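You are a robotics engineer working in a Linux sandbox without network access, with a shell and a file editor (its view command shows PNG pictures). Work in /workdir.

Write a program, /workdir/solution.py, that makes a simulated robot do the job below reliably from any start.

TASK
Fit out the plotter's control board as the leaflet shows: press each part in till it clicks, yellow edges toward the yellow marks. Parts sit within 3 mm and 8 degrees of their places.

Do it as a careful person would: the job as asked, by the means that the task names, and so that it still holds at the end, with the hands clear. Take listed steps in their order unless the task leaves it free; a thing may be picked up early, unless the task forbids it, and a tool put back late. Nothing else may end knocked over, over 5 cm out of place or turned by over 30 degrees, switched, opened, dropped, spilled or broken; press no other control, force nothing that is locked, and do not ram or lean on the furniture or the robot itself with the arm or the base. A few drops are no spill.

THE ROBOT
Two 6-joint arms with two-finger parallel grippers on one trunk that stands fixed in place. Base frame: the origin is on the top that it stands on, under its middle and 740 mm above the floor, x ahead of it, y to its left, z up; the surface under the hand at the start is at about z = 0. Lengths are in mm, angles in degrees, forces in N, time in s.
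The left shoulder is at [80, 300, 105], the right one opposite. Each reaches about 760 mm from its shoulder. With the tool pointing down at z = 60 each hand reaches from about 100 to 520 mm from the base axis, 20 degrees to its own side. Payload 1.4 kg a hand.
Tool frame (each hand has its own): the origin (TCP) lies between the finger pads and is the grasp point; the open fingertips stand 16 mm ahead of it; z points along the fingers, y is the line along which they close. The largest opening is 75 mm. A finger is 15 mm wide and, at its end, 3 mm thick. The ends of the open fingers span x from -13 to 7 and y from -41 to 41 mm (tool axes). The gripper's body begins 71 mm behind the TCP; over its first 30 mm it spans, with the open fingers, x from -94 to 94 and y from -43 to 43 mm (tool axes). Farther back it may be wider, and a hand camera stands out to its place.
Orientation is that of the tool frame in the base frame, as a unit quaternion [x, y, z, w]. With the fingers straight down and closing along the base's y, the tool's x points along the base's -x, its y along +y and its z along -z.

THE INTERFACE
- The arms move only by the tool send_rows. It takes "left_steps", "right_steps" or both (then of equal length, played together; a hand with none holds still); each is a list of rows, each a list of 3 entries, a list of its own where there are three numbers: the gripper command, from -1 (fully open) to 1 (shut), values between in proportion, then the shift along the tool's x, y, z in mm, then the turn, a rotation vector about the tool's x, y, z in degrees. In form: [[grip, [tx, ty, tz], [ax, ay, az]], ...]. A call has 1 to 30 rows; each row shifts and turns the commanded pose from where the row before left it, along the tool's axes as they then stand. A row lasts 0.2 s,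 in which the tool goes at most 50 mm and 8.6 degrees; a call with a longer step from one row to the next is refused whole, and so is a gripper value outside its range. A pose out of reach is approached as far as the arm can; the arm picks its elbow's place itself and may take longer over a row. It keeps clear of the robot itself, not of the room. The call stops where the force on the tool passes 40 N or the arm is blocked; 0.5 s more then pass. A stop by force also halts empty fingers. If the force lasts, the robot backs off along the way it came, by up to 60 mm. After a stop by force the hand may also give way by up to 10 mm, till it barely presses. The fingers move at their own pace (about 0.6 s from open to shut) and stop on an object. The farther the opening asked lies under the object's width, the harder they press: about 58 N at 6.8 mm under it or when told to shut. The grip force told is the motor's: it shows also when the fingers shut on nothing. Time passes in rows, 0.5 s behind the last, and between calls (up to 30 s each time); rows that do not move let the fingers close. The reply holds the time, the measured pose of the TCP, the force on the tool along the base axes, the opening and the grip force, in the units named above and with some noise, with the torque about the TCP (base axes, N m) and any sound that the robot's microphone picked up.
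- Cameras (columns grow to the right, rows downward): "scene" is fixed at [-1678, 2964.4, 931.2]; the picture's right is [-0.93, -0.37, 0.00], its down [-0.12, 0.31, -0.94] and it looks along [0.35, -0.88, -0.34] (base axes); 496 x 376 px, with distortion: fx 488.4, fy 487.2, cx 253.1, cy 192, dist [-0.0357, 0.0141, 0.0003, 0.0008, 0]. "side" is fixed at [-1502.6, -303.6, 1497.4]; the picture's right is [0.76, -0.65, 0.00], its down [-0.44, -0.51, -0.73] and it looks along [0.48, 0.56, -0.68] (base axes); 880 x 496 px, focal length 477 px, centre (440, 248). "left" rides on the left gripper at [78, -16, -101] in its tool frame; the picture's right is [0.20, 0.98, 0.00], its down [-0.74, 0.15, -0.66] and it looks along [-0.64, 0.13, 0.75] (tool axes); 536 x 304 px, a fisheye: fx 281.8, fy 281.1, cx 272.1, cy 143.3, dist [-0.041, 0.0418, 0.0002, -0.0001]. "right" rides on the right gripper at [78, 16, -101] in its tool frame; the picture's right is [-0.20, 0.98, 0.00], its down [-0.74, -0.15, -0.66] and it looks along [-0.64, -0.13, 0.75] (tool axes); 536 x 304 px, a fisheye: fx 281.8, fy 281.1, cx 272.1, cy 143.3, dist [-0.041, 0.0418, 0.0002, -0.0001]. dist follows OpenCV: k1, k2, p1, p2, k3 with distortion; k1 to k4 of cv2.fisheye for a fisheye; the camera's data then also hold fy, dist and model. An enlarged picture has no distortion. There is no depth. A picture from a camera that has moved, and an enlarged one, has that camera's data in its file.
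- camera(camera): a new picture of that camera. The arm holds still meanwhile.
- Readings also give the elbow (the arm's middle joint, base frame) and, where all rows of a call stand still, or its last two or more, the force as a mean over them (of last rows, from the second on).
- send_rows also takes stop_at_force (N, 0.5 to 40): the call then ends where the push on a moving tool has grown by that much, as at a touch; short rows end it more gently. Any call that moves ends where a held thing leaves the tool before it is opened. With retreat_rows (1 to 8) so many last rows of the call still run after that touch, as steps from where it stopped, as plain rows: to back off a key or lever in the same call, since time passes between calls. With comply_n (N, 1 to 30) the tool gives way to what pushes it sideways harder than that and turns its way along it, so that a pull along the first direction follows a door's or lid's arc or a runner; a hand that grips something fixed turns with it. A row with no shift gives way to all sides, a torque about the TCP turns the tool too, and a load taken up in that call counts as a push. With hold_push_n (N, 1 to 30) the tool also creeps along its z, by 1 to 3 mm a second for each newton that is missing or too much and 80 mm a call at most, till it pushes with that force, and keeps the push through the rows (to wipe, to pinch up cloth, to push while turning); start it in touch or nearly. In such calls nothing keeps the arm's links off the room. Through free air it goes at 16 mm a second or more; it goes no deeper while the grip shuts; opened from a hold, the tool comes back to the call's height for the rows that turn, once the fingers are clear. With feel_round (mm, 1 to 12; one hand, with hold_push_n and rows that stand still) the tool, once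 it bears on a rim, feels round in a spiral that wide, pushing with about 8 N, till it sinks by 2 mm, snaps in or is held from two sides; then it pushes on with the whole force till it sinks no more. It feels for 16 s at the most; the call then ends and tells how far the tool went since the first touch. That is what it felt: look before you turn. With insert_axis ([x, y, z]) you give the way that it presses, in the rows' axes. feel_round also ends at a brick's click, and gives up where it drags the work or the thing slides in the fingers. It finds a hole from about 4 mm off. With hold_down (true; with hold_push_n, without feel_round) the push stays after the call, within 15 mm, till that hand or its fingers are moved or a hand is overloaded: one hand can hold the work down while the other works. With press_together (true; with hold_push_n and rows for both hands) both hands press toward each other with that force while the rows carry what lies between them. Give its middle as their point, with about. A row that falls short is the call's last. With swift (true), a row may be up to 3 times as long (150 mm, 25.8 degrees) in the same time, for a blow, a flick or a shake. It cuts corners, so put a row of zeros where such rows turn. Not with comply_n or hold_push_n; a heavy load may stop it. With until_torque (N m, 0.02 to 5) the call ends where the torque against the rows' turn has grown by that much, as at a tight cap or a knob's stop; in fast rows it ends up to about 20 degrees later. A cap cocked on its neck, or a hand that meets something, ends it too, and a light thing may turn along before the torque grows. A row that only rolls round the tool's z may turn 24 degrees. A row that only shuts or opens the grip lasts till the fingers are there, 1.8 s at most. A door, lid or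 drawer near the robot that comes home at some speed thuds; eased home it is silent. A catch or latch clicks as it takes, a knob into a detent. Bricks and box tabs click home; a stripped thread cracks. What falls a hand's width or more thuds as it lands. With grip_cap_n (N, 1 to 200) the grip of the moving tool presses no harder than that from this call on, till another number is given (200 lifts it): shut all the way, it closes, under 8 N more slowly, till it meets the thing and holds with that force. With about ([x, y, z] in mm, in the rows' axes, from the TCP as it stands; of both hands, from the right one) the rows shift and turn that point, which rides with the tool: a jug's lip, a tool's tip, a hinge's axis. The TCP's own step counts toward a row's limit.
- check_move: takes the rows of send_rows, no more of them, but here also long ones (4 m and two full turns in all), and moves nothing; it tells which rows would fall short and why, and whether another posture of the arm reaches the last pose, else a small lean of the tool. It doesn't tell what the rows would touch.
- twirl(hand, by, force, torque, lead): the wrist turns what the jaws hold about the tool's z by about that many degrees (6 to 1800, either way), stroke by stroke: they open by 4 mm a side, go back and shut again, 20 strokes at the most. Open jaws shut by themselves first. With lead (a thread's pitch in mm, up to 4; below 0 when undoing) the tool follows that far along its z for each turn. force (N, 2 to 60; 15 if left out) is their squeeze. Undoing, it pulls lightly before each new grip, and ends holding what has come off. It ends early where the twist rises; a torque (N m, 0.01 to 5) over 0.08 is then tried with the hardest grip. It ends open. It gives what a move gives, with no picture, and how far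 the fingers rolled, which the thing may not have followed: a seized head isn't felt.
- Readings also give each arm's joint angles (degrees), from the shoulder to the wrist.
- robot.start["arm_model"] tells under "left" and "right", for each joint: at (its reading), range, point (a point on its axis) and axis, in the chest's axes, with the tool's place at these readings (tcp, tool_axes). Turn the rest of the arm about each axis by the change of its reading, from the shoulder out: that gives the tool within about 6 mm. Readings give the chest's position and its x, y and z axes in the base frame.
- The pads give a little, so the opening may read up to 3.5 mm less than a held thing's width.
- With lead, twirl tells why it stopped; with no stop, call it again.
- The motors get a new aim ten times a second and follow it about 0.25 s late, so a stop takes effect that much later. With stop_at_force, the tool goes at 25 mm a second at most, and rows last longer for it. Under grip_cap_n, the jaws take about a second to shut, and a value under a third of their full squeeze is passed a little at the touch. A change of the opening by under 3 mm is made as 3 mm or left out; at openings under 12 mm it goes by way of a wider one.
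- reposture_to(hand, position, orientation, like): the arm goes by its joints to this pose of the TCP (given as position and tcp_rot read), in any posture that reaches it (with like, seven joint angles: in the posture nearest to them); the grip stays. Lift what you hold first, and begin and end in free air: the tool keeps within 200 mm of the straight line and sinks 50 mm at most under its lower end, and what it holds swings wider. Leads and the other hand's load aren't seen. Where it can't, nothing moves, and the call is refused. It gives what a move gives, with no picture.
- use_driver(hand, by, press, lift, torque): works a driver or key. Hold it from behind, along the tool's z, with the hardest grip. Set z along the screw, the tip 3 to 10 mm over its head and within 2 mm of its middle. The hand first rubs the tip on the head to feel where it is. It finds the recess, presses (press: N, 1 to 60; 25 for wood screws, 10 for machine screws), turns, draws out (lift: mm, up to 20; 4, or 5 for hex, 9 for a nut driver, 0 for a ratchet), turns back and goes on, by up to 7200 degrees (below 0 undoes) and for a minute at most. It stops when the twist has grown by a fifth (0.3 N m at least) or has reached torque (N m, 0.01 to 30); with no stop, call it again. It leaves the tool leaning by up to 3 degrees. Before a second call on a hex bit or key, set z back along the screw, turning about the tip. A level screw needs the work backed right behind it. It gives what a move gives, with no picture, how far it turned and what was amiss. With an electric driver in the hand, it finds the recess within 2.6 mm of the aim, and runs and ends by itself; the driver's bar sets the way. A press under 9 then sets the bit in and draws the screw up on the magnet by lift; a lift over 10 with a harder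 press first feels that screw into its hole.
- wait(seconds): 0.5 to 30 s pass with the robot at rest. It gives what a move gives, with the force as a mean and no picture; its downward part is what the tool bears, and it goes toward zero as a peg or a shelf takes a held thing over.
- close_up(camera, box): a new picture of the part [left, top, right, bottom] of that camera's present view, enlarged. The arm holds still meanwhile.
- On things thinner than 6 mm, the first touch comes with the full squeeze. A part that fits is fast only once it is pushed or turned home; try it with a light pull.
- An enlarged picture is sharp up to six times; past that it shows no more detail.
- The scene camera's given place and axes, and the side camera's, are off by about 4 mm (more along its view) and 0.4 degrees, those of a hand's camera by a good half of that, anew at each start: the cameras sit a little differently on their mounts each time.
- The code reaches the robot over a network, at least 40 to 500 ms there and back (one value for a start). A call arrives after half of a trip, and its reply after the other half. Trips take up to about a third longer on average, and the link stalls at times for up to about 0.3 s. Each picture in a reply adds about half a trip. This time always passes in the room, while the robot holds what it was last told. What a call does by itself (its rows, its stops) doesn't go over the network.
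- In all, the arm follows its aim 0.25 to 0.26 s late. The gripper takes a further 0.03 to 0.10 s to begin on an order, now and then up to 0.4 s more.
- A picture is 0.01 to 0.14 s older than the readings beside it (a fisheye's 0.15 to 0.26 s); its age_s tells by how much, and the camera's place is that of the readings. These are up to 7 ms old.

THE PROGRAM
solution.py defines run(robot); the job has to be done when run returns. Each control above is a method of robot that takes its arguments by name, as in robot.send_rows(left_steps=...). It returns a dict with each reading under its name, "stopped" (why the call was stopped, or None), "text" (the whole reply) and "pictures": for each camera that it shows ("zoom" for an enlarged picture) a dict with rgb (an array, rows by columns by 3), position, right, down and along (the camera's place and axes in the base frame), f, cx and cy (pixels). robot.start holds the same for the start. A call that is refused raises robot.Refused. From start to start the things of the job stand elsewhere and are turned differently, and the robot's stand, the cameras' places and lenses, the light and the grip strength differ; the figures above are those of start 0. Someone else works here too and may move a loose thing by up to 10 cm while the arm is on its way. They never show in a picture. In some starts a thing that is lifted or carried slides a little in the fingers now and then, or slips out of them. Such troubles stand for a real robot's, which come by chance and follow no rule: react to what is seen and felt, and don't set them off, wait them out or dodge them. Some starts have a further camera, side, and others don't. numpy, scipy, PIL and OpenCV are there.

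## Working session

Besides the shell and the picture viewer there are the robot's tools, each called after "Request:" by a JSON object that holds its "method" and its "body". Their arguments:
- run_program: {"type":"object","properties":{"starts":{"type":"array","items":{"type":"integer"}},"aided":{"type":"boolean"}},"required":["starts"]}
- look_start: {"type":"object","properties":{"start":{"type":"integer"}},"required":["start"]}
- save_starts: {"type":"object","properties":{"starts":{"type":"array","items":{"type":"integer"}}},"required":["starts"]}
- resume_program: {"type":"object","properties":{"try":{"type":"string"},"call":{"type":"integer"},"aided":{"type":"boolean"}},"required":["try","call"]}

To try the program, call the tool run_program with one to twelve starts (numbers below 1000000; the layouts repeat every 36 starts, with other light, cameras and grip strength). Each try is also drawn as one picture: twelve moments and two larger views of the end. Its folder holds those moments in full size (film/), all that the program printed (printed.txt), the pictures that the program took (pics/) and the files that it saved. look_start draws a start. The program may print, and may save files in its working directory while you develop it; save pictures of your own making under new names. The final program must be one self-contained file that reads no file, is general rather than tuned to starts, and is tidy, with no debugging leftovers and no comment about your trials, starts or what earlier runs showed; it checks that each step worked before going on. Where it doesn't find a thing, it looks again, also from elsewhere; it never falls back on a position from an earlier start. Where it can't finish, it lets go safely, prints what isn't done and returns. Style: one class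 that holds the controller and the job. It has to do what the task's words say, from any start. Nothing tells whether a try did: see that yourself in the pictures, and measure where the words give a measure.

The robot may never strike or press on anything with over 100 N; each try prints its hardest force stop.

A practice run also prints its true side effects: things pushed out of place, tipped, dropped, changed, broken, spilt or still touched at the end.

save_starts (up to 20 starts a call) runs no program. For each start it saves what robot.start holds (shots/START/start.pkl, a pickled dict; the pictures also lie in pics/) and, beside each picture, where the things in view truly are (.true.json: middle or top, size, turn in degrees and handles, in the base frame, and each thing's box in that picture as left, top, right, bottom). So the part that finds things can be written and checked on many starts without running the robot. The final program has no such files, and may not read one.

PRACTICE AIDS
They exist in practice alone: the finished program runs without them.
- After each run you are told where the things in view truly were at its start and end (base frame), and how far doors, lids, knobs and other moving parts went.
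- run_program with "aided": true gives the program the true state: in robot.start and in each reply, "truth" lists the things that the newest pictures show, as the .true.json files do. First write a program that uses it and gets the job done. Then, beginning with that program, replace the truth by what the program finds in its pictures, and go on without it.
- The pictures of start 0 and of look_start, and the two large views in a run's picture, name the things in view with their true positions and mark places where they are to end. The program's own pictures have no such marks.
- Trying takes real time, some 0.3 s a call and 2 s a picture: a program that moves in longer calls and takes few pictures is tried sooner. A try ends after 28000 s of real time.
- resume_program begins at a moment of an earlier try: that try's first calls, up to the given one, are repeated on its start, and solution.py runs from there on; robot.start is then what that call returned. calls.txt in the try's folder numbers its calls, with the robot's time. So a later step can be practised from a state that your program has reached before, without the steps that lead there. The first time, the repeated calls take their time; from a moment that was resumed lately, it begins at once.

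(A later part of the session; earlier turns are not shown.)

```bash
cd /workdir; cat src/m_arm.py src/n_look.py
```

```text
# ---------------------------------------------------------------- the controller and the job

class Setback(Exception):
    """A step did not come off."""


NOMINAL = {hand: arm_model(hand) for hand in SIDE}
USUAL_ERRORS = np.array([0, 0, -1, 0, 0, 0, .05, .2, .35, 0, 0, -.6, 0, 0])
ERROR_SPREAD = np.array([1.5, 1.5, 2.5, 3, 3, 3.5, .05, .2, .5, 6, 5, 3, .6, .7])
DEADBAND = np.array([.2, .45, .35, .28, .35, .3])
FIXED = np.array([cuboid((-40, -35, 0), (35, 35, 900))]
                 + [cuboid((0, y - 50, 0), (110, y + 50, 150)) for y in (300, -300)]
                 + [cuboid((15, y - 105, 0), (105, y + 105, 22)) for y in (300, -300)])
PARKED = np.array([5., -30, 105, 75, 90, 0])
LOOKOUT = np.array([45., -5, 105, 70, 90, 0])
CRUISE = 60.
HOVER = 45.
APPROACH = 65.
HANDOVER = 25.


class Fitter:
    def __init__(self, robot):
        self.robot, self.readings, pictures = robot, robot.start, robot.start['pictures']
        self.random = np.random.default_rng(0)
        self.arm = {hand: arm_model(hand, USUAL_ERRORS) for hand in SIDE}
        self.command = {hand: self.joints(hand) for hand in SIDE}
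        self.unsure = set(SIDE)
        self.grip = {hand: -1. for hand in SIDE}
        self.lens = {hand: lens_of(pictures[hand]) for hand in SIDE}
        self.given_mount = {hand: inv(forward(NOMINAL[hand], self.joints(hand))) @ camera_pose(pictures[hand]) for hand in SIDE}
        self.mount = dict(self.given_mount)
        self.gain = {hand: BENCH / bench_colour([pictures[hand]['rgb']]) for hand in SIDE}
        self.sightings, self.overviews, self.board, self.holders, self.parts = [], [], None, {}, []
        self.clicked, self.setbacks = False, 0
        self.leaflet = placed(shift(440, 0, 0) @ turn(1, 20), cuboid((0, -700, -100), (300, 700, 400)))

    # ------------------------------------------------------------ the arms

    def joints(self, hand):
        rotation = Rotation.from_quat(self.readings[hand + '_tcp_rot']).as_matrix()
        return backward(NOMINAL[hand], pose(rotation, self.readings[hand + '_position']))

    def tool(self, hand):
        return forward(self.arm[hand], self.joints(hand))

    def width(self, hand):
        return self.readings[hand + '_width']

    def listen(self):
        self.clicked |= any(sound in self.readings.get('heard', '') for sound in ('snap', 'click'))

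    def anchor(self, hand):
        """Sets the command to where the arm stands, since rows are counted from it."""
        joints = self.joints(hand)
        T = forward(NOMINAL[hand], joints)
        self.command[hand] = joints
        with suppress(self.robot.Refused):
            self.readings = self.robot.reposture_to(hand=hand, position=T[:3, 3].tolist(), like=np.insert(joints, 2, 0).tolist(),
                                                    orientation=Rotation.from_matrix(T[:3, :3]).as_quat().tolist())
            self.unsure.discard(hand)

    def rows(self, hand, commands):
        tools = forward(NOMINAL[hand], np.r_[[self.command[hand]], commands])
        return {hand + '_steps': [[self.grip[hand], step[:3, 3].tolist(), twist(step).tolist()]
                                  for step in inv(tools[:-1]) @ tools[1:]]}

    def send(self, hand, stops, speed=45., **options):
        """Plays joint commands from stop to stop, in rows no longer than speed. Tells whether they all ran."""
        commands = np.concatenate([paced(NOMINAL[hand], a, b, speed) for a, b in zip([self.command[hand], *stops], stops)])
        for part in np.split(commands, range(30, len(commands), 30)):
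            rows = self.rows(hand, part)
            near_other = norm(forward(self.arm[hand], part)[:, :3, 3] - self.tool(OTHER[hand])[:3, 3]).min() < 350
            if near_other and len(part) > 4 and 'would meet' in self.robot.check_move(**rows)['text']:
                return False
            self.readings = self.robot.send_rows(**rows, **options)
            self.listen()
            self.command[hand] = part[-1]
            if self.readings['stopped'] or 'out of reach' in self.readings['text']:
                self.command[hand] = self.joints(hand)
                self.unsure.add(hand)
                return False
        return True

    def follow(self, hand, stops, speed=45.):
        """Goes through the given joint angles, with the command ahead by what friction takes."""
        stops = stops + DEADBAND * np.clip(np.diff([self.joints(hand), *stops], axis=0) / .15, -1, 1)
        if not self.send(hand, [*stops, stops[-1]], speed):
            raise Setback('the arm was stopped on its way')

    def settle(self, hand, goal, tolerance=.4, tries=4):
        """Creeps up on joint angles till the fingertips are within the tolerance."""
        stuck = np.zeros(6)
        for _ in range(tries):
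            before = self.joints(hand)
            error = difference(forward(self.arm[hand], goal), self.tool(hand), 10 * Z)
            if norm(error[:3]) < tolerance and norm(error[3:]) < 1.2 * tolerance:
                return
            way = np.sign(goal - before) * (np.abs(goal - before) > tolerance * np.array([.06, .06, .06, .12, .15, .3]))
            lead = np.maximum(way * (self.command[hand] - before), .7 * DEADBAND) + stuck
            self.send(hand, [np.where(way, goal + way * lead, self.command[hand])] * 2)
            stuck = .25 * DEADBAND * (np.abs(self.joints(hand) - before) < .02) * np.abs(way)

    def glide(self, hand, T, speed=12., tolerance=None):
        """Takes the tool along a straight line to a pose nearby."""
        start = self.tool(hand)
        step = difference(T, start)
        shares = np.linspace(0, 1, int(norm(step[:3]) / speed) + 2)[1:]
        stops = backward(self.arm[hand], np.array([nudge(start, share * step, np.zeros(3)) for share in shares]))
        if slack(self.arm[hand], stops).min() < -1:
            raise Setback('the pose is out of reach')
        self.follow(hand, stops)
        if tolerance:
            self.settle(hand, stops[-1], tolerance)

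    def lift(self, hand, rise):
        self.glide(hand, shift(0, 0, rise) @ self.tool(hand))

    def descend(self, hand, T, tolerance=.5):
        """Goes to a place above a pose, and from there straight down to it."""
        self.travel(hand, backward(self.arm[hand], shift(0, 0, HOVER) @ T))
        self.glide(hand, shift(0, 0, 12) @ T, 12, tolerance)
        self.glide(hand, T, 5, tolerance)

    def wait(self, seconds):
        self.readings = self.robot.wait(seconds=seconds)

    def bear(self, hand, joints, force, rows=1, **options):
        """Commands the arm so that, at these joint angles, the fingertips bear on something with this force."""
        return self.send(hand, [joints + jacobian(self.arm[hand], joints) @ force / STIFFNESS] * rows, 20, **options)

    def set_width(self, hand, width, **options):
        self.grip[hand] = float(np.clip(1 - 2 * width / OPEN, -1, 1))
        self.send(hand, [self.command[hand]], **options)

    def load(self, hand):
        return next((part for part in self.parts if part.hand == hand), None)

    def arm_solids(self, hand, joints=None):
        upper, fore, wrist, tool = links(self.arm[hand], self.joints(hand) if joints is None else joints)
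        return np.r_[placed(tool, gripper_solids(hand, round(self.width(hand), 1))),
                     [placed(wrist, cuboid((-35, -45, -40), (110, 45, 45))), placed(fore, cuboid((0, -40, 0), (275, 40, 95))),
                      placed(upper, cuboid((-35, -45, 0), (35, 45, 300)))]]

    def clearance(self, hand, joints, solids, floor=0., loaded=True):
        """The least gap between the arm with its load and the solids or a level floor, for each set of joint angles."""
        points, part = np.r_[finger_points(round(self.width(hand)))[::7], body_points(hand)], self.load(hand)
        if part and loaded:
            points = np.r_[points, carry(part.held, part.shape.corners[::3])]
        points, limbs = carry(forward(self.arm[hand], joints), points), arm_points(self.arm[hand], joints)
        own = norm(points[..., None, :] - limbs[..., None, :6, :]).min((-1, -2)) - 38
        return np.min([gap(points, solids).min(-1), points[..., 2].min(-1) - floor, own,
                       gap(limbs[..., 4:, :], solids).min(-1) - 40], 0)

    def bench(self):
        """How far the bench top goes to the right and to the left; the board is at its middle."""
        return np.array([-410, 410]) if self.board is None else self.board[1, 3] + np.array([-650, 650])

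    def furniture(self):
        beyond = [cuboid((-900, y, -900), (2000, y + 900, 2000)) for y in self.bench() + (-915, 15)]
        return np.r_[FIXED, beyond, [self.leaflet]]

    def surroundings(self, hand):
        return np.r_[self.furniture(), self.arm_solids(OTHER[hand]) - (0, 0, 0, 25)]

    def route(self, hand, goal):
        """Joint angles to pass through on a free way to the goal."""
        start, solids, arm = self.joints(hand), self.surroundings(hand), self.arm[hand]
        ends = self.clearance(hand, np.array([start, goal]), solids, 55)

        def free(a, b):
            way = np.linspace(a, b, int(np.abs(b - a).max() / 2.5) + 3)
            tcp = forward(arm, np.r_[way, [start, goal]])[:, :3, 3]
            wanted = np.minimum(15, (ends - 2 + .2 * norm(tcp[:-2, None] - tcp[-2:])).min(1))
            return (self.clearance(hand, way, solids, 55) > wanted).all()

        if free(start, goal):
            return [goal]
        trees = [[start]], [[goal]]
        for count in range(600):
            near_end, far_end = trees[count % 2], trees[1 - count % 2]
            spread = self.random.uniform(2, 10 + count / 4)
            point = (start + self.random.uniform(-.1, 1.1) * (goal - start) if count % 3 else near_end[0][0])
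            point = point + spread * (self.random.normal(size=6) - (0, .7, 0, 0, 0, 0))
            if slack(arm, point) > 2:
                near_way, far_way = (min(tree, key=lambda way: norm(way[-1] - point)) for tree in (near_end, far_end))
                if free(near_way[-1], point):
                    near_end.append(near_way + [point])
                    if free(point, far_way[-1]):
                        way = (near_way + [point] + far_way[::-1])[::1 if count % 2 == 0 else -1]
                        for k in range(len(way) - 2, 0, -1):
                            if free(way[k - 1], way[k + 1]):
                                del way[k]
                        return way[1:]
        raise Setback('there is no free way for the arm')

    def travel(self, hand, goal):
        """Moves through free air to the given joint angles."""
        if slack(self.arm[hand], goal) < -1:
            raise Setback('the pose is out of reach')
        if hand in self.unsure:
            self.anchor(hand)
        self.follow(hand, self.route(hand, goal))

    def effort(self, hand, joints):
        """Roughly the seconds that it takes to go to these joint angles."""
        return np.abs(joints - self.joints(hand)).max(-1) / 35

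    def parking(self, hand):
        options = PARKED - np.outer((0,) if self.board is None else (55, 40, 25, 10, 0), np.eye(6)[0])
        return options[np.argmax(np.minimum(self.clearance(hand, options, self.furniture(), loaded=False), 30))]

    def park(self, hand):
        """Takes a hand up and out of the other's way. Where that other hand bars the way, it goes first."""
        if np.abs(self.joints(hand) - self.parking(hand)).max() > 3:
            try:
                self.travel(hand, self.parking(hand))
            except Setback:
                if not self.load(OTHER[hand]):
                    self.travel(OTHER[hand], self.parking(OTHER[hand]))
                self.travel(hand, self.parking(hand))
    # ------------------------------------------------------------ the cameras

    def eye(self, hand):
        return self.tool(hand) @ self.mount[hand]

    def picture(self, hand, target=None, radius=0.):
        """The hand camera's whole view, or a close-up of a ball round the target."""
        if target is None:
            picture = self.robot.camera(camera=hand)['pictures'][hand]
        else:
            point = carry(inv(self.eye(hand)), target)
            half = np.clip(self.lens[hand].focal[0] * radius / norm(point), 36, HEIGHT / 2)
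            middle = np.clip(pixels(self.lens[hand], point), half, self.lens[hand].size - half)
            picture = self.robot.close_up(camera=hand, box=np.r_[middle - half, middle + half].tolist())['pictures']['zoom']
        view = Record(hand=hand, rgb=picture['rgb'], lens=lens_of(picture), width=self.width(hand), gain=self.gain[hand],
                      joints=backward(NOMINAL[hand], camera_pose(picture) @ inv(self.given_mount[hand])), cache={},
                      blockers=np.r_[gripper_solids(hand, 0)[:9], self.arm_solids(OTHER[hand]), self.arm_solids(hand)[-1:], FIXED[:3]])
        return self.update(view)

    def update(self, view):
        """Places a view by the latest calibration."""
        view.tool = forward(self.arm[view.hand], view.joints)
        view.blockers[:9] = placed(view.tool, gripper_solids(view.hand, round(view.width, 1))[:9])
        view.eye = view.tool @ self.mount[view.hand]
        return view

    def postures(self, hand, eyes):
        """The free joint angles that put the camera at some of these poses."""
        joints = backward(self.arm[hand], eyes @ inv(self.mount[hand]))
        joints = joints[slack(self.arm[hand], joints) > 4][:300]
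        return joints[self.clearance(hand, joints, self.surroundings(hand), 45) > 12]

    def vantages(self, hand, target, distance, heights=(35, 80), count=1500):
        """Free joint angles at which the camera has the target well before its fingers."""
        height = self.random.uniform(*heights, count)
        bearing, roll = self.random.uniform(0, 360, (2, count))
        return self.postures(hand, shift(target) @ turn(2, bearing) @ turn(1, 90 + height) @ shift(0, 0, -distance)
                             @ turn(2, roll) @ turn(0, -14))

    def sees(self, hand, joints, points):
        """Which points the camera has in plain view at these joint angles."""
        eye = forward(self.arm[hand], joints) @ self.mount[hand]
        local = carry(inv(eye), points)
        seen = (local[:, 2] > 50) & within(self.lens[hand], pixels(self.lens[hand], local), 5)
        solids = np.r_[self.arm_solids(hand, joints)[[*range(9), -1]], FIXED, [self.leaflet], self.arm_solids(OTHER[hand])[8:]]
        seen[seen] = ~hidden(eye[:3, 3], points[seen], solids, 2)
        return seen

    # ------------------------------------------------------------ calibration

    def calibrate_mount(self, hand):
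        """Finds where the camera sits on the hand from the look of the open fingers."""
        self.set_width(hand, OPEN)
        view = self.picture(hand, carry(self.tool(hand), 5 * Z), 56)
        fingers = finger_outline(view.width, self.mount[hand][:3, 3])
        fit = max((refine(fingers, [view], belief(view.tool, 3, .15), view.tool @ shift(.75 * a, b, .65 * a), (10, 8, 5, 3, 2, 2))
                   for a in (-3, -1, 1, 3) for b in (-3, -1, 1, 3)), key=lambda found: found.fit)
        if fit.fit > .55:
            self.mount[hand] = inv(fit.T) @ view.eye
        return fit.fit > .55

    def note_board(self, view, board):
        """Takes a sight of the board into the arms' errors and the board's place."""
        self.sightings.append((view.hand, view.joints, inv(view.eye) @ board))
        seen = {hand: [s for s in self.sightings if s[0] == hand] for hand in SIDE}

        def misfit(x):
            errors = []
            for hand, own in zip(SIDE, x[2:].reshape(2, -1)):
                errors.append((own - USUAL_ERRORS) / ERROR_SPREAD)
                if seen[hand]:
                    _, joints, boards = map(np.array, zip(*seen[hand]))
                    boards = forward(arm_model(hand, own), joints) @ self.mount[hand] @ boards
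                    errors.append((difference(boards, shift(*x[:2], BOARD_TOP) @ turn(2, -90)) / np.repeat([1, .22], 3)).ravel())
            return np.concatenate(errors)

        guess = np.r_[(board if self.board is None else self.board)[:2, 3], self.arm['left'].errors, self.arm['right'].errors]
        x = least_squares(misfit, guess, loss='soft_l1', f_scale=2, max_nfev=15, x_scale='jac').x
        self.board = shift(*x[:2], BOARD_TOP) @ turn(2, -90)
        self.arm = {hand: arm_model(hand, own) for hand, own in zip(SIDE, x[2:].reshape(2, -1))}
        self.update(view)

    def sight_board(self, view, spreads):
        """Looks for the board in a view, and learns from it if it shows well."""
        shape = board_shape()
        guess = shift(300, 0, BOARD_TOP) @ turn(2, -90) if self.board is None else self.board
        for _ in range(3):
            start = swarm(*top_tints(shape, M.pcb), [view], guess, spreads, self.random, size=2000, rounds=8)[0]
            found = refine(shape, [view], belief(start, 30, 10), reaches=(8, 6, 4, 3, 2, 2))
            if found.fit > .58 and found.count > 600:
                self.note_board(view, found.T)
                return True
        return False

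    def calibrate(self):
        for hand in SIDE:
            mounted = self.calibrate_mount(hand)
            self.park(hand)
            if not mounted:
                self.calibrate_mount(hand)
        for hand in SIDE:
            for heading in (0, -20, 20, -35):
                self.travel(hand, LOOKOUT + (heading, 0, 0, 0, 0, 0))
                self.overviews.append(self.picture(hand))
                if self.sight_board(self.overviews[-1], (50, 150, 10, 2, 2, 6) if self.board is None else (25, 25, 12, 3, 3, 4)):
                    break
            else:
                raise Setback('the board is not to be seen')
            self.park(OTHER[hand])
            for distance in (270, 210, 300, 200, 260, 240, 280, 330):
                earlier = np.array([joints for by, joints, _ in self.sightings if by == hand])
                options = self.vantages(hand, self.board[:3, 3], distance)
                if len(earlier) < 5 and len(options):
                    novelty = norm((options[:, None] - earlier) * (1, 1, 1, 1, 1, .4)).min(1)
                    with suppress(Setback):
                        self.travel(hand, options[np.argmax(novelty - 15 * self.effort(hand, options))])
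                        self.sight_board(self.picture(hand, self.board[:3, 3], 150), (6, 6, 5, 1, 1, 1))
                        if distance > 250:
                            self.overviews.append(self.picture(hand))
            self.park(hand)
```

```bash
cd /workdir; cat src/p_parts.py
```

```text
    # ------------------------------------------------------------ planning how to hold a part

    def access(self, hand, shape, T, ways, play, solids, force=0):
        """The cost for a hand to come down with each of some grasps on a part at T, and to press it with a force;
        infinite where it can't."""
        arm, tools, cost = self.arm[hand], T @ ways.tool, np.full(len(ways.width), np.inf)
        k = np.nonzero((tools[:, 2, 2] < -.6) & (np.abs(tools[:, 2, 1]) < .5))[0]
        joints = backward(arm, np.array([tools[k], shift(0, 0, headroom(shape, T)) @ tools[k]]))
        reach = slack(arm, joints).min(0)
        k, joints, reach = k[reach > 1.5], joints[:, reach > 1.5], reach[reach > 1.5]
        if len(k):
            space = room(hand, tools[k], ways.width[k] + play, solids)
            k, joints, reach, space = k[space > .3], joints[:, space > .3], reach[space > .3], space[space > .3]
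            free = self.clearance(hand, joints, self.furniture(), -99, False).min(0)
            cost[k] = np.where(free > 2, 10 / space + 12 / reach + 60 / np.maximum(free, 2) + 8 * (1 + tools[k, 2, 2])
                               + 60 * tools[k, 2, 1] ** 2 + np.maximum(force - strength(arm, joints[0]), 0), np.inf)
        return cost

    def placing(self, hand, part, ways, goals):
        """The cost of setting a part down at each goal with each grasp."""
        solids, seated = self.things(part), goals[:, 2, 3] > BOARD_TOP
        sights = unit((goals[:, None] @ ways.tool @ self.mount[hand])[..., :3, 3] - goals[:, None, :3, 3])
        return (np.array([self.access(hand, part.shape, goal, ways, 6, solids, force) for goal, force in zip(goals, 32 * seated)])
                + 60 * np.maximum(.6 - sights[..., 2], 0) * seated[:, None])

    def relays(self, part, goals, count=50):
        """For each hand, some grasps to take a part over with, and what it costs from there to bring it to a goal."""
        ways = grasps(part.kind)
        last = {hand: cheapest(ways, self.placing(hand, part, ways, goals).min(0), count, self.random) for hand in SIDE}
        relays = {}
        for hand in SIDE:
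            between, final = cheapest(ways, 0, min(count, 150), self.random), some(last[OTHER[hand]], slice(100))
            between.cost += HANDOVER + (passing(part.shape, hand, between, final) + final.cost).min(1, initial=np.inf)
            relays[hand] = Record(**{name: np.r_[values, vars(between)[name]] for name, values in vars(last[hand]).items()})
        return relays

    def prospects(self, hand, part, ways, goals, relays):
        """What it costs to bring a part from each grasp to a goal: at once, and by way of each of the other hand's relays."""
        onward = relays[OTHER[hand]]
        return self.placing(hand, part, ways, goals).min(0), HANDOVER + passing(part.shape, hand, ways, onward) + onward.cost

    def grounded(self, part):
        """A lying part's pose, raised or lowered onto what seems to bear it."""
        corners, heights = carry(part.T, part.shape.corners), np.arange(-9, 9, .5)
        points = corners[corners[:, 2] < corners[:, 2].min() + 2] + heights[:, None, None] * Z
        clear = np.minimum(gap(points, near(self.things(part), middle(part), 60)), points[..., 2]).min(1) > -.1
        return shift(0, 0, min(heights[1:][clear[1:] & ~clear[:-1]], key=abs, default=0)) @ part.T

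    def pickup(self, part, goals, relays, count=60):
        """The cost, hand and grasp of the best way to pick a part up. The choice is the more varied, the more went wrong."""
        ways, solids, best = grasps(part.kind), self.things(part), (np.inf, None, None)
        holder = self.holder_of(part)
        for hand in SIDE:
            cost = self.access(hand, part.shape, self.grounded(part), ways, 5, solids)
            if holder is not None:
                cost += 2 * max(norm((holder - self.arm[OTHER[hand]].base)[:2, 3]) - 610, 0)
            options = cheapest(ways, cost, 400, self.random, 4)
            direct = cheapest(options, self.placing(hand, part, options, goals).min(0), 1, self.random, .3 + 2 * self.setbacks)
            others = cheapest(ways, cost, count, self.random, 2 + self.setbacks)
            others.cost += self.prospects(hand, part, others, goals, relays)[1].min(1, initial=np.inf)
            for choice in direct, others:
                if choice.cost.min(initial=np.inf) < best[0]:
                    best = choice.cost.min(), hand, some(choice, choice.cost.argmin())
        return best

    def pokes(self, hand, points, lean, solids, paths=np.zeros((1, 1, 3))):
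        """Poses in which the shut fingertips come down on some of these points and can slide along the paths from there.
        Returns the points' indices, the poses and their joint angles."""
        bearing, tilt, roll = self.random.uniform(0, (360, lean, 360), (len(points), 3)).T
        tools = shift(points) @ turn(2, bearing) @ turn(1, 180 - tilt) @ turn(2, roll) @ shift(-1, 0, -TIP)
        tools[:, 2, 3] += points[:, 2] - carry(tools, finger_points(0))[..., 2].min(1)
        stations = shift(paths) @ tools
        joints = backward(self.arm[hand], np.r_[stations, shift(0, 0, HOVER) @ stations[[0, -1]]])
        k = np.nonzero(slack(self.arm[hand], joints).min(0) > 3)[0][:500]
        k = k[self.clearance(hand, joints[:, k], self.surroundings(hand), -99).min(0) > 2]
        for station in stations:
            k = k[room(hand, shift(0, 0, 2.5) @ station[k], np.zeros(len(k)), solids) > 1.5] if len(k) else k
        if not len(k):
            raise Setback('there is no room for the fingers')
        return k, tools[k], joints[0, k]

    # ------------------------------------------------------------ taking, passing and setting down

    def track(self, hand, part, shift_error, turn_error):
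        """Takes a close look at a part that the hand is about to take."""
        view = self.masked(self.picture(hand, middle(part), part.shape.radius + 3 * shift_error + 4), part)
        found = rated(part.shape, view, part.T, shift_error + 1, turn_error + 2)
        if not found.good and not (found.fit > .6 and found.count > 80):
            found = hypotheses(part.kind, view, middle(part))[0]
            part.sure = found.good and norm(difference(found.T, part.T)[3:]) < 25
            if not part.sure:
                raise Setback('the part is not where it was')
        if not note(part, found, view, loosened(part, shift_error, turn_error)):
            raise Setback('the part lies the other way round')

    def inspect(self, hand, part, errors=(1.5, .4, 1.5, 1.5, 5, 1.5)):
        """Looks how a part sits in the fingers, given the errors along the tool's axes. False if it is the other way round."""
        part.T = self.tool(hand) @ part.held
        view = self.masked(self.picture(hand, middle(part), part.shape.radius + 8), part)
        axes = np.kron(np.eye(2), view.tool[:3, :3])
        for doubt in (1, 3):
            known = Record(T=view.tool @ part.held, weight=axes @ np.diag((doubt * np.array(errors)) ** -2.) @ axes.T)
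            found = scored(part.shape, view, hunt(part.shape, view, known))
            if found.good or found.fit > .55 and found.count > 80:
                same = note(part, found, view, loosened(known, 3, 3))
                part.held = inv(view.tool) @ part.T
                return same
        return True

    def check_hold(self, part):
        if self.width(part.hand) < part.width - 3.5:
            part.T, part.hand, part.sure = self.tool(part.hand) @ part.held, None, False
            raise Setback('the part has left the fingers')

    def clasp(self, hand, part, way):
        """Shuts the fingers on a part, and checks by their gap that they have it."""
        self.set_width(hand, 0)
        if abs(self.width(hand) + .8 - way.width) > 2.5:
            self.set_width(hand, way.width + 10)
            self.glide(hand, self.tool(hand) @ shift(0, 0, -45))
            part.sure = False
            raise Setback('the fingers did not shut on the part')
        held = inv(self.tool(hand)) @ part.T
        held[1, 3] += (carry(inv(way.tool), part.shape.centre) - carry(held, part.shape.centre))[1]
        part.hand, part.held, part.width, part.misses = hand, held, self.width(hand), 0

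    def take(self, hand, part, way):
        """Picks a lying part up."""
        tool, openings = part.T @ way.tool, np.minimum(way.width + np.array([14., 10, 7, 5]), OPEN)
        space = room(hand, np.array([self.grounded(part) @ way.tool] * 4), openings, self.things(part))
        up, rise = unit(Z - tool[2, 1] * tool[:3, 1]), headroom(part.shape, part.T)
        self.park(OTHER[hand])
        self.set_width(hand, openings[np.argmax(np.minimum(space, openings / 5 - way.width / 5))])
        self.travel(hand, backward(self.arm[hand], shift(0, 0, rise) @ tool))
        self.track(hand, part, 2, 1)
        self.glide(hand, shift(14 * up) @ part.T @ way.tool)
        self.track(hand, part, .7, .4)
        if carry(part.T @ way.tool, finger_points(0))[:, 2].min() < lowest(part.shape, part.T) + 2.5:
            self.glide(hand, shift(5 * up) @ part.T @ way.tool, 5, .5)
            self.glide(hand, shift(-2 * up) @ part.T @ way.tool, 5)
        else:
            self.glide(hand, part.T @ way.tool, 5, .5)
        self.clasp(hand, part, way)
        height = self.tool(hand)[2, 3]
        try:
            self.unnest(part)
            self.lift(hand, height + rise - self.tool(hand)[2, 3])
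            if self.tool(hand)[2, 3] < height + rise - 12:
                raise Setback('the part does not come up')
        except Setback:
            part.sure = False
            self.let_go(part)
            raise
        self.check_hold(part)
        self.inspect(hand, part)

    def meeting(self, giver, part, way):
        """The giver's joint angles at which the other hand can come up to the part and the giver can draw back."""
        taker, count = OTHER[giver], 15000
        poses = pose(Rotation.random(count, self.random).as_matrix(), self.random.uniform((240, -90, 130), (400, 90, 260), (count, 3)))
        strokes = shift(np.outer((0, -.5, -1), APPROACH * Z))[:, None]
        joints = {giver: backward(self.arm[giver], poses @ inv(part.held) @ strokes), taker: backward(self.arm[taker], poses @ way.tool @ strokes)}
        reach = np.min([slack(self.arm[hand], joints[hand]) for hand in SIDE], (0, 1))
        best = np.inf, None
        for k in np.nonzero(reach > 6)[0][:80]:
            free = min(self.clearance(hand, joints[hand][:, k], self.furniture(), 60).min() for hand in SIDE)
            apart = min(gap(arm_points(self.arm[hand], joints[hand][0, k]), self.arm_solids(OTHER[hand], joints[OTHER[hand]][0, k])).min()
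                        for hand in SIDE)
            cost = 200 / reach[k] + 200 / max(free, 1) + 600 / max(apart - 50, 1) + sum(self.effort(hand, joints[hand][0, k]) for hand in SIDE)
            if free > 12 and apart > 65 and cost < best[0]:
                best = cost, joints[giver][0, k]
        return best[1]

    def hand_over(self, part, way, joints):
        """Passes a part to the other hand, with the giver at these joint angles."""
        giver, taker, width = part.hand, OTHER[part.hand], part.width
        self.park(taker)
        self.set_width(taker, way.width + 10)
        self.travel(giver, joints)
        self.check_hold(part)
        self.inspect(giver, part, (1, .4, 1, 1, 3, 1))
        try:
            self.travel(taker, backward(self.arm[taker], part.T @ way.tool @ shift(0, 0, -APPROACH)))
            self.track(taker, part, 4, 1.5)
            for distance in (30, 12):
                self.glide(taker, part.T @ way.tool @ shift(0, 0, -distance))
                with suppress(Setback):
                    self.track(taker, part, .7, .4)
            self.glide(taker, part.T @ way.tool, 5, .5)
            self.clasp(taker, part, way)
        except Setback:
            self.back_off(taker, part)
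            raise
        self.set_width(giver, width + 9)
        self.back_off(giver, part)
        self.check_hold(part)
        self.inspect(taker, part)

    def back_off(self, hand, part):
        """Draws an empty hand back from a part in the other one."""
        distance = APPROACH - norm(self.tool(hand)[:3, 3] - middle(part))
        if distance > 0:
            self.glide(hand, self.tool(hand) @ shift(0, 0, -distance))
        self.park(hand)

    def let_go(self, part):
        """Opens the fingers just enough and draws them up from a part that stands by itself."""
        hand, part.T = part.hand, self.tool(part.hand) @ part.held
        self.anchor(hand)
        self.set_width(hand, part.width + 6.5)
        part.hand, part.weight = None, belief(part.T, 2, 4).weight
        self.lift(hand, headroom(part.shape, part.T))

    def resting_places(self, part, count):
        """Poses in which a part would lie by itself on the bare bench top, with room round it."""
        places = self.random.uniform((140, -330, 2), (460, 330, 2), (600, 3)) + self.board[1, 3] * Y
        places = places[gap(places + 4 * Z, np.r_[self.things(part), self.furniture()]) > 45][:count]
        rests = resting_poses(part.kind)
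        return shift(places) @ turn(2, self.random.uniform(0, 360, len(places))) @ rests[np.arange(len(places)) % len(rests)]

    def set_aside(self, part):
        """Lays the held part on the bench top, or else passes it to the other hand for that."""
        hand, goals, way = part.hand, self.resting_places(part, 200), one_way(inv(part.held), part.width + .8)
        cost = self.placing(hand, part, way, goals)[:, 0]
        if not np.isfinite(cost.min(initial=np.inf)):
            relays = self.relays(part, goals[:8], 200)
            if not self.pass_on(part, relays[OTHER[hand]], self.prospects(hand, part, way, goals[:8], relays)[1][0]):
                raise Setback('there is no place to lay the part')
            return
        self.park(OTHER[hand])
        self.descend(hand, shift(-Z) @ goals[np.argmin(cost + self.random.uniform(0, 3, len(cost)))] @ way.tool[0], 1)
        self.let_go(part)
        part.sure = False

    def pass_on(self, part, onward, costs):
        """Hands the part over with the best grasp for which both arms can meet. Tells whether there was one."""
        order = np.argsort(costs + 2 * self.setbacks * self.random.gumbel(size=len(costs)))
        for k in order[:min(12, np.isfinite(costs).sum())]:
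            joints = self.meeting(part.hand, part, some(onward, k))
            if joints is not None:
                self.hand_over(part, some(onward, k), joints)
                return True
        return False

    def shove(self, part):
        """Pushes a part that lies where it can't be taken toward more open ground."""
        T, solids, count = self.grounded(part), self.things(part), 3000
        corners, ways = carry(T, part.shape.corners), turn(2, self.random.uniform(0, 360, count))[:, :3, 0]
        moves, centre = ways * self.random.uniform(20, 60, (count, 1)), carry(T, part.shape.centre)
        starts = centre + ways * (((corners - centre) @ ways.T).min(0) - self.random.uniform(7, 12, count))[:, None]
        starts[:, 2] = corners[:, 2].min() + self.random.uniform(0, .4, count) * (np.ptp(corners[:, 2]) - 4)
        swept = corners + np.linspace(0, 1, 6)[1:, None, None, None] * moves[:, None] + 2 * Z
        ends, around = centre + moves, near(np.r_[solids, self.furniture()], centre, 130)
        out = np.hypot(ends[:, 0] - 60, np.abs(ends[:, 1]) - 300)
        cost = (20 * (gap(swept, around).min((0, 2)) < 0) - gap(ends + 4 * Z, around).clip(0, 45) / 2
                + np.maximum(np.abs(out - 300) - 100, 0) / 2 + self.random.gumbel(size=count))
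        options, paths = [], np.linspace(0, 1, 4)[:, None, None] * (moves + 7 * ways)
        for hand in SIDE:
            self.park(hand)
            self.set_width(hand, 0)
        for hand in SIDE:
            with suppress(Setback):
                k, tools, _ = self.pokes(hand, starts, 50, solids, paths)
                gaps = gap(carry(tools, finger_points(0)), placed(T, part.shape.solids)).min(1)
                options += [(cost[i] + 5 * tool[2, 2], hand, tool, paths[-1, i]) for i, tool in zip(k[gaps > 3], tools[gaps > 3])]
        if not options:
            raise Setback(f'the {part.kind} is out of reach')
        _, hand, tool, path = min(options, key=lambda option: option[0])
        self.travel(hand, backward(self.arm[hand], shift(0, 0, HOVER) @ tool))
        before, part.sure = middle(part), False
        with suppress(Setback):
            self.track(hand, part, 3, 1.5)
        tool = shift(middle(part) - before) @ tool
        self.descend(hand, tool)
        part.T, part.sure = shift(path) @ part.T, False
        self.glide(hand, shift(path) @ tool, 4)
        self.glide(hand, shift(.9 * path + HOVER * Z) @ tool)
```

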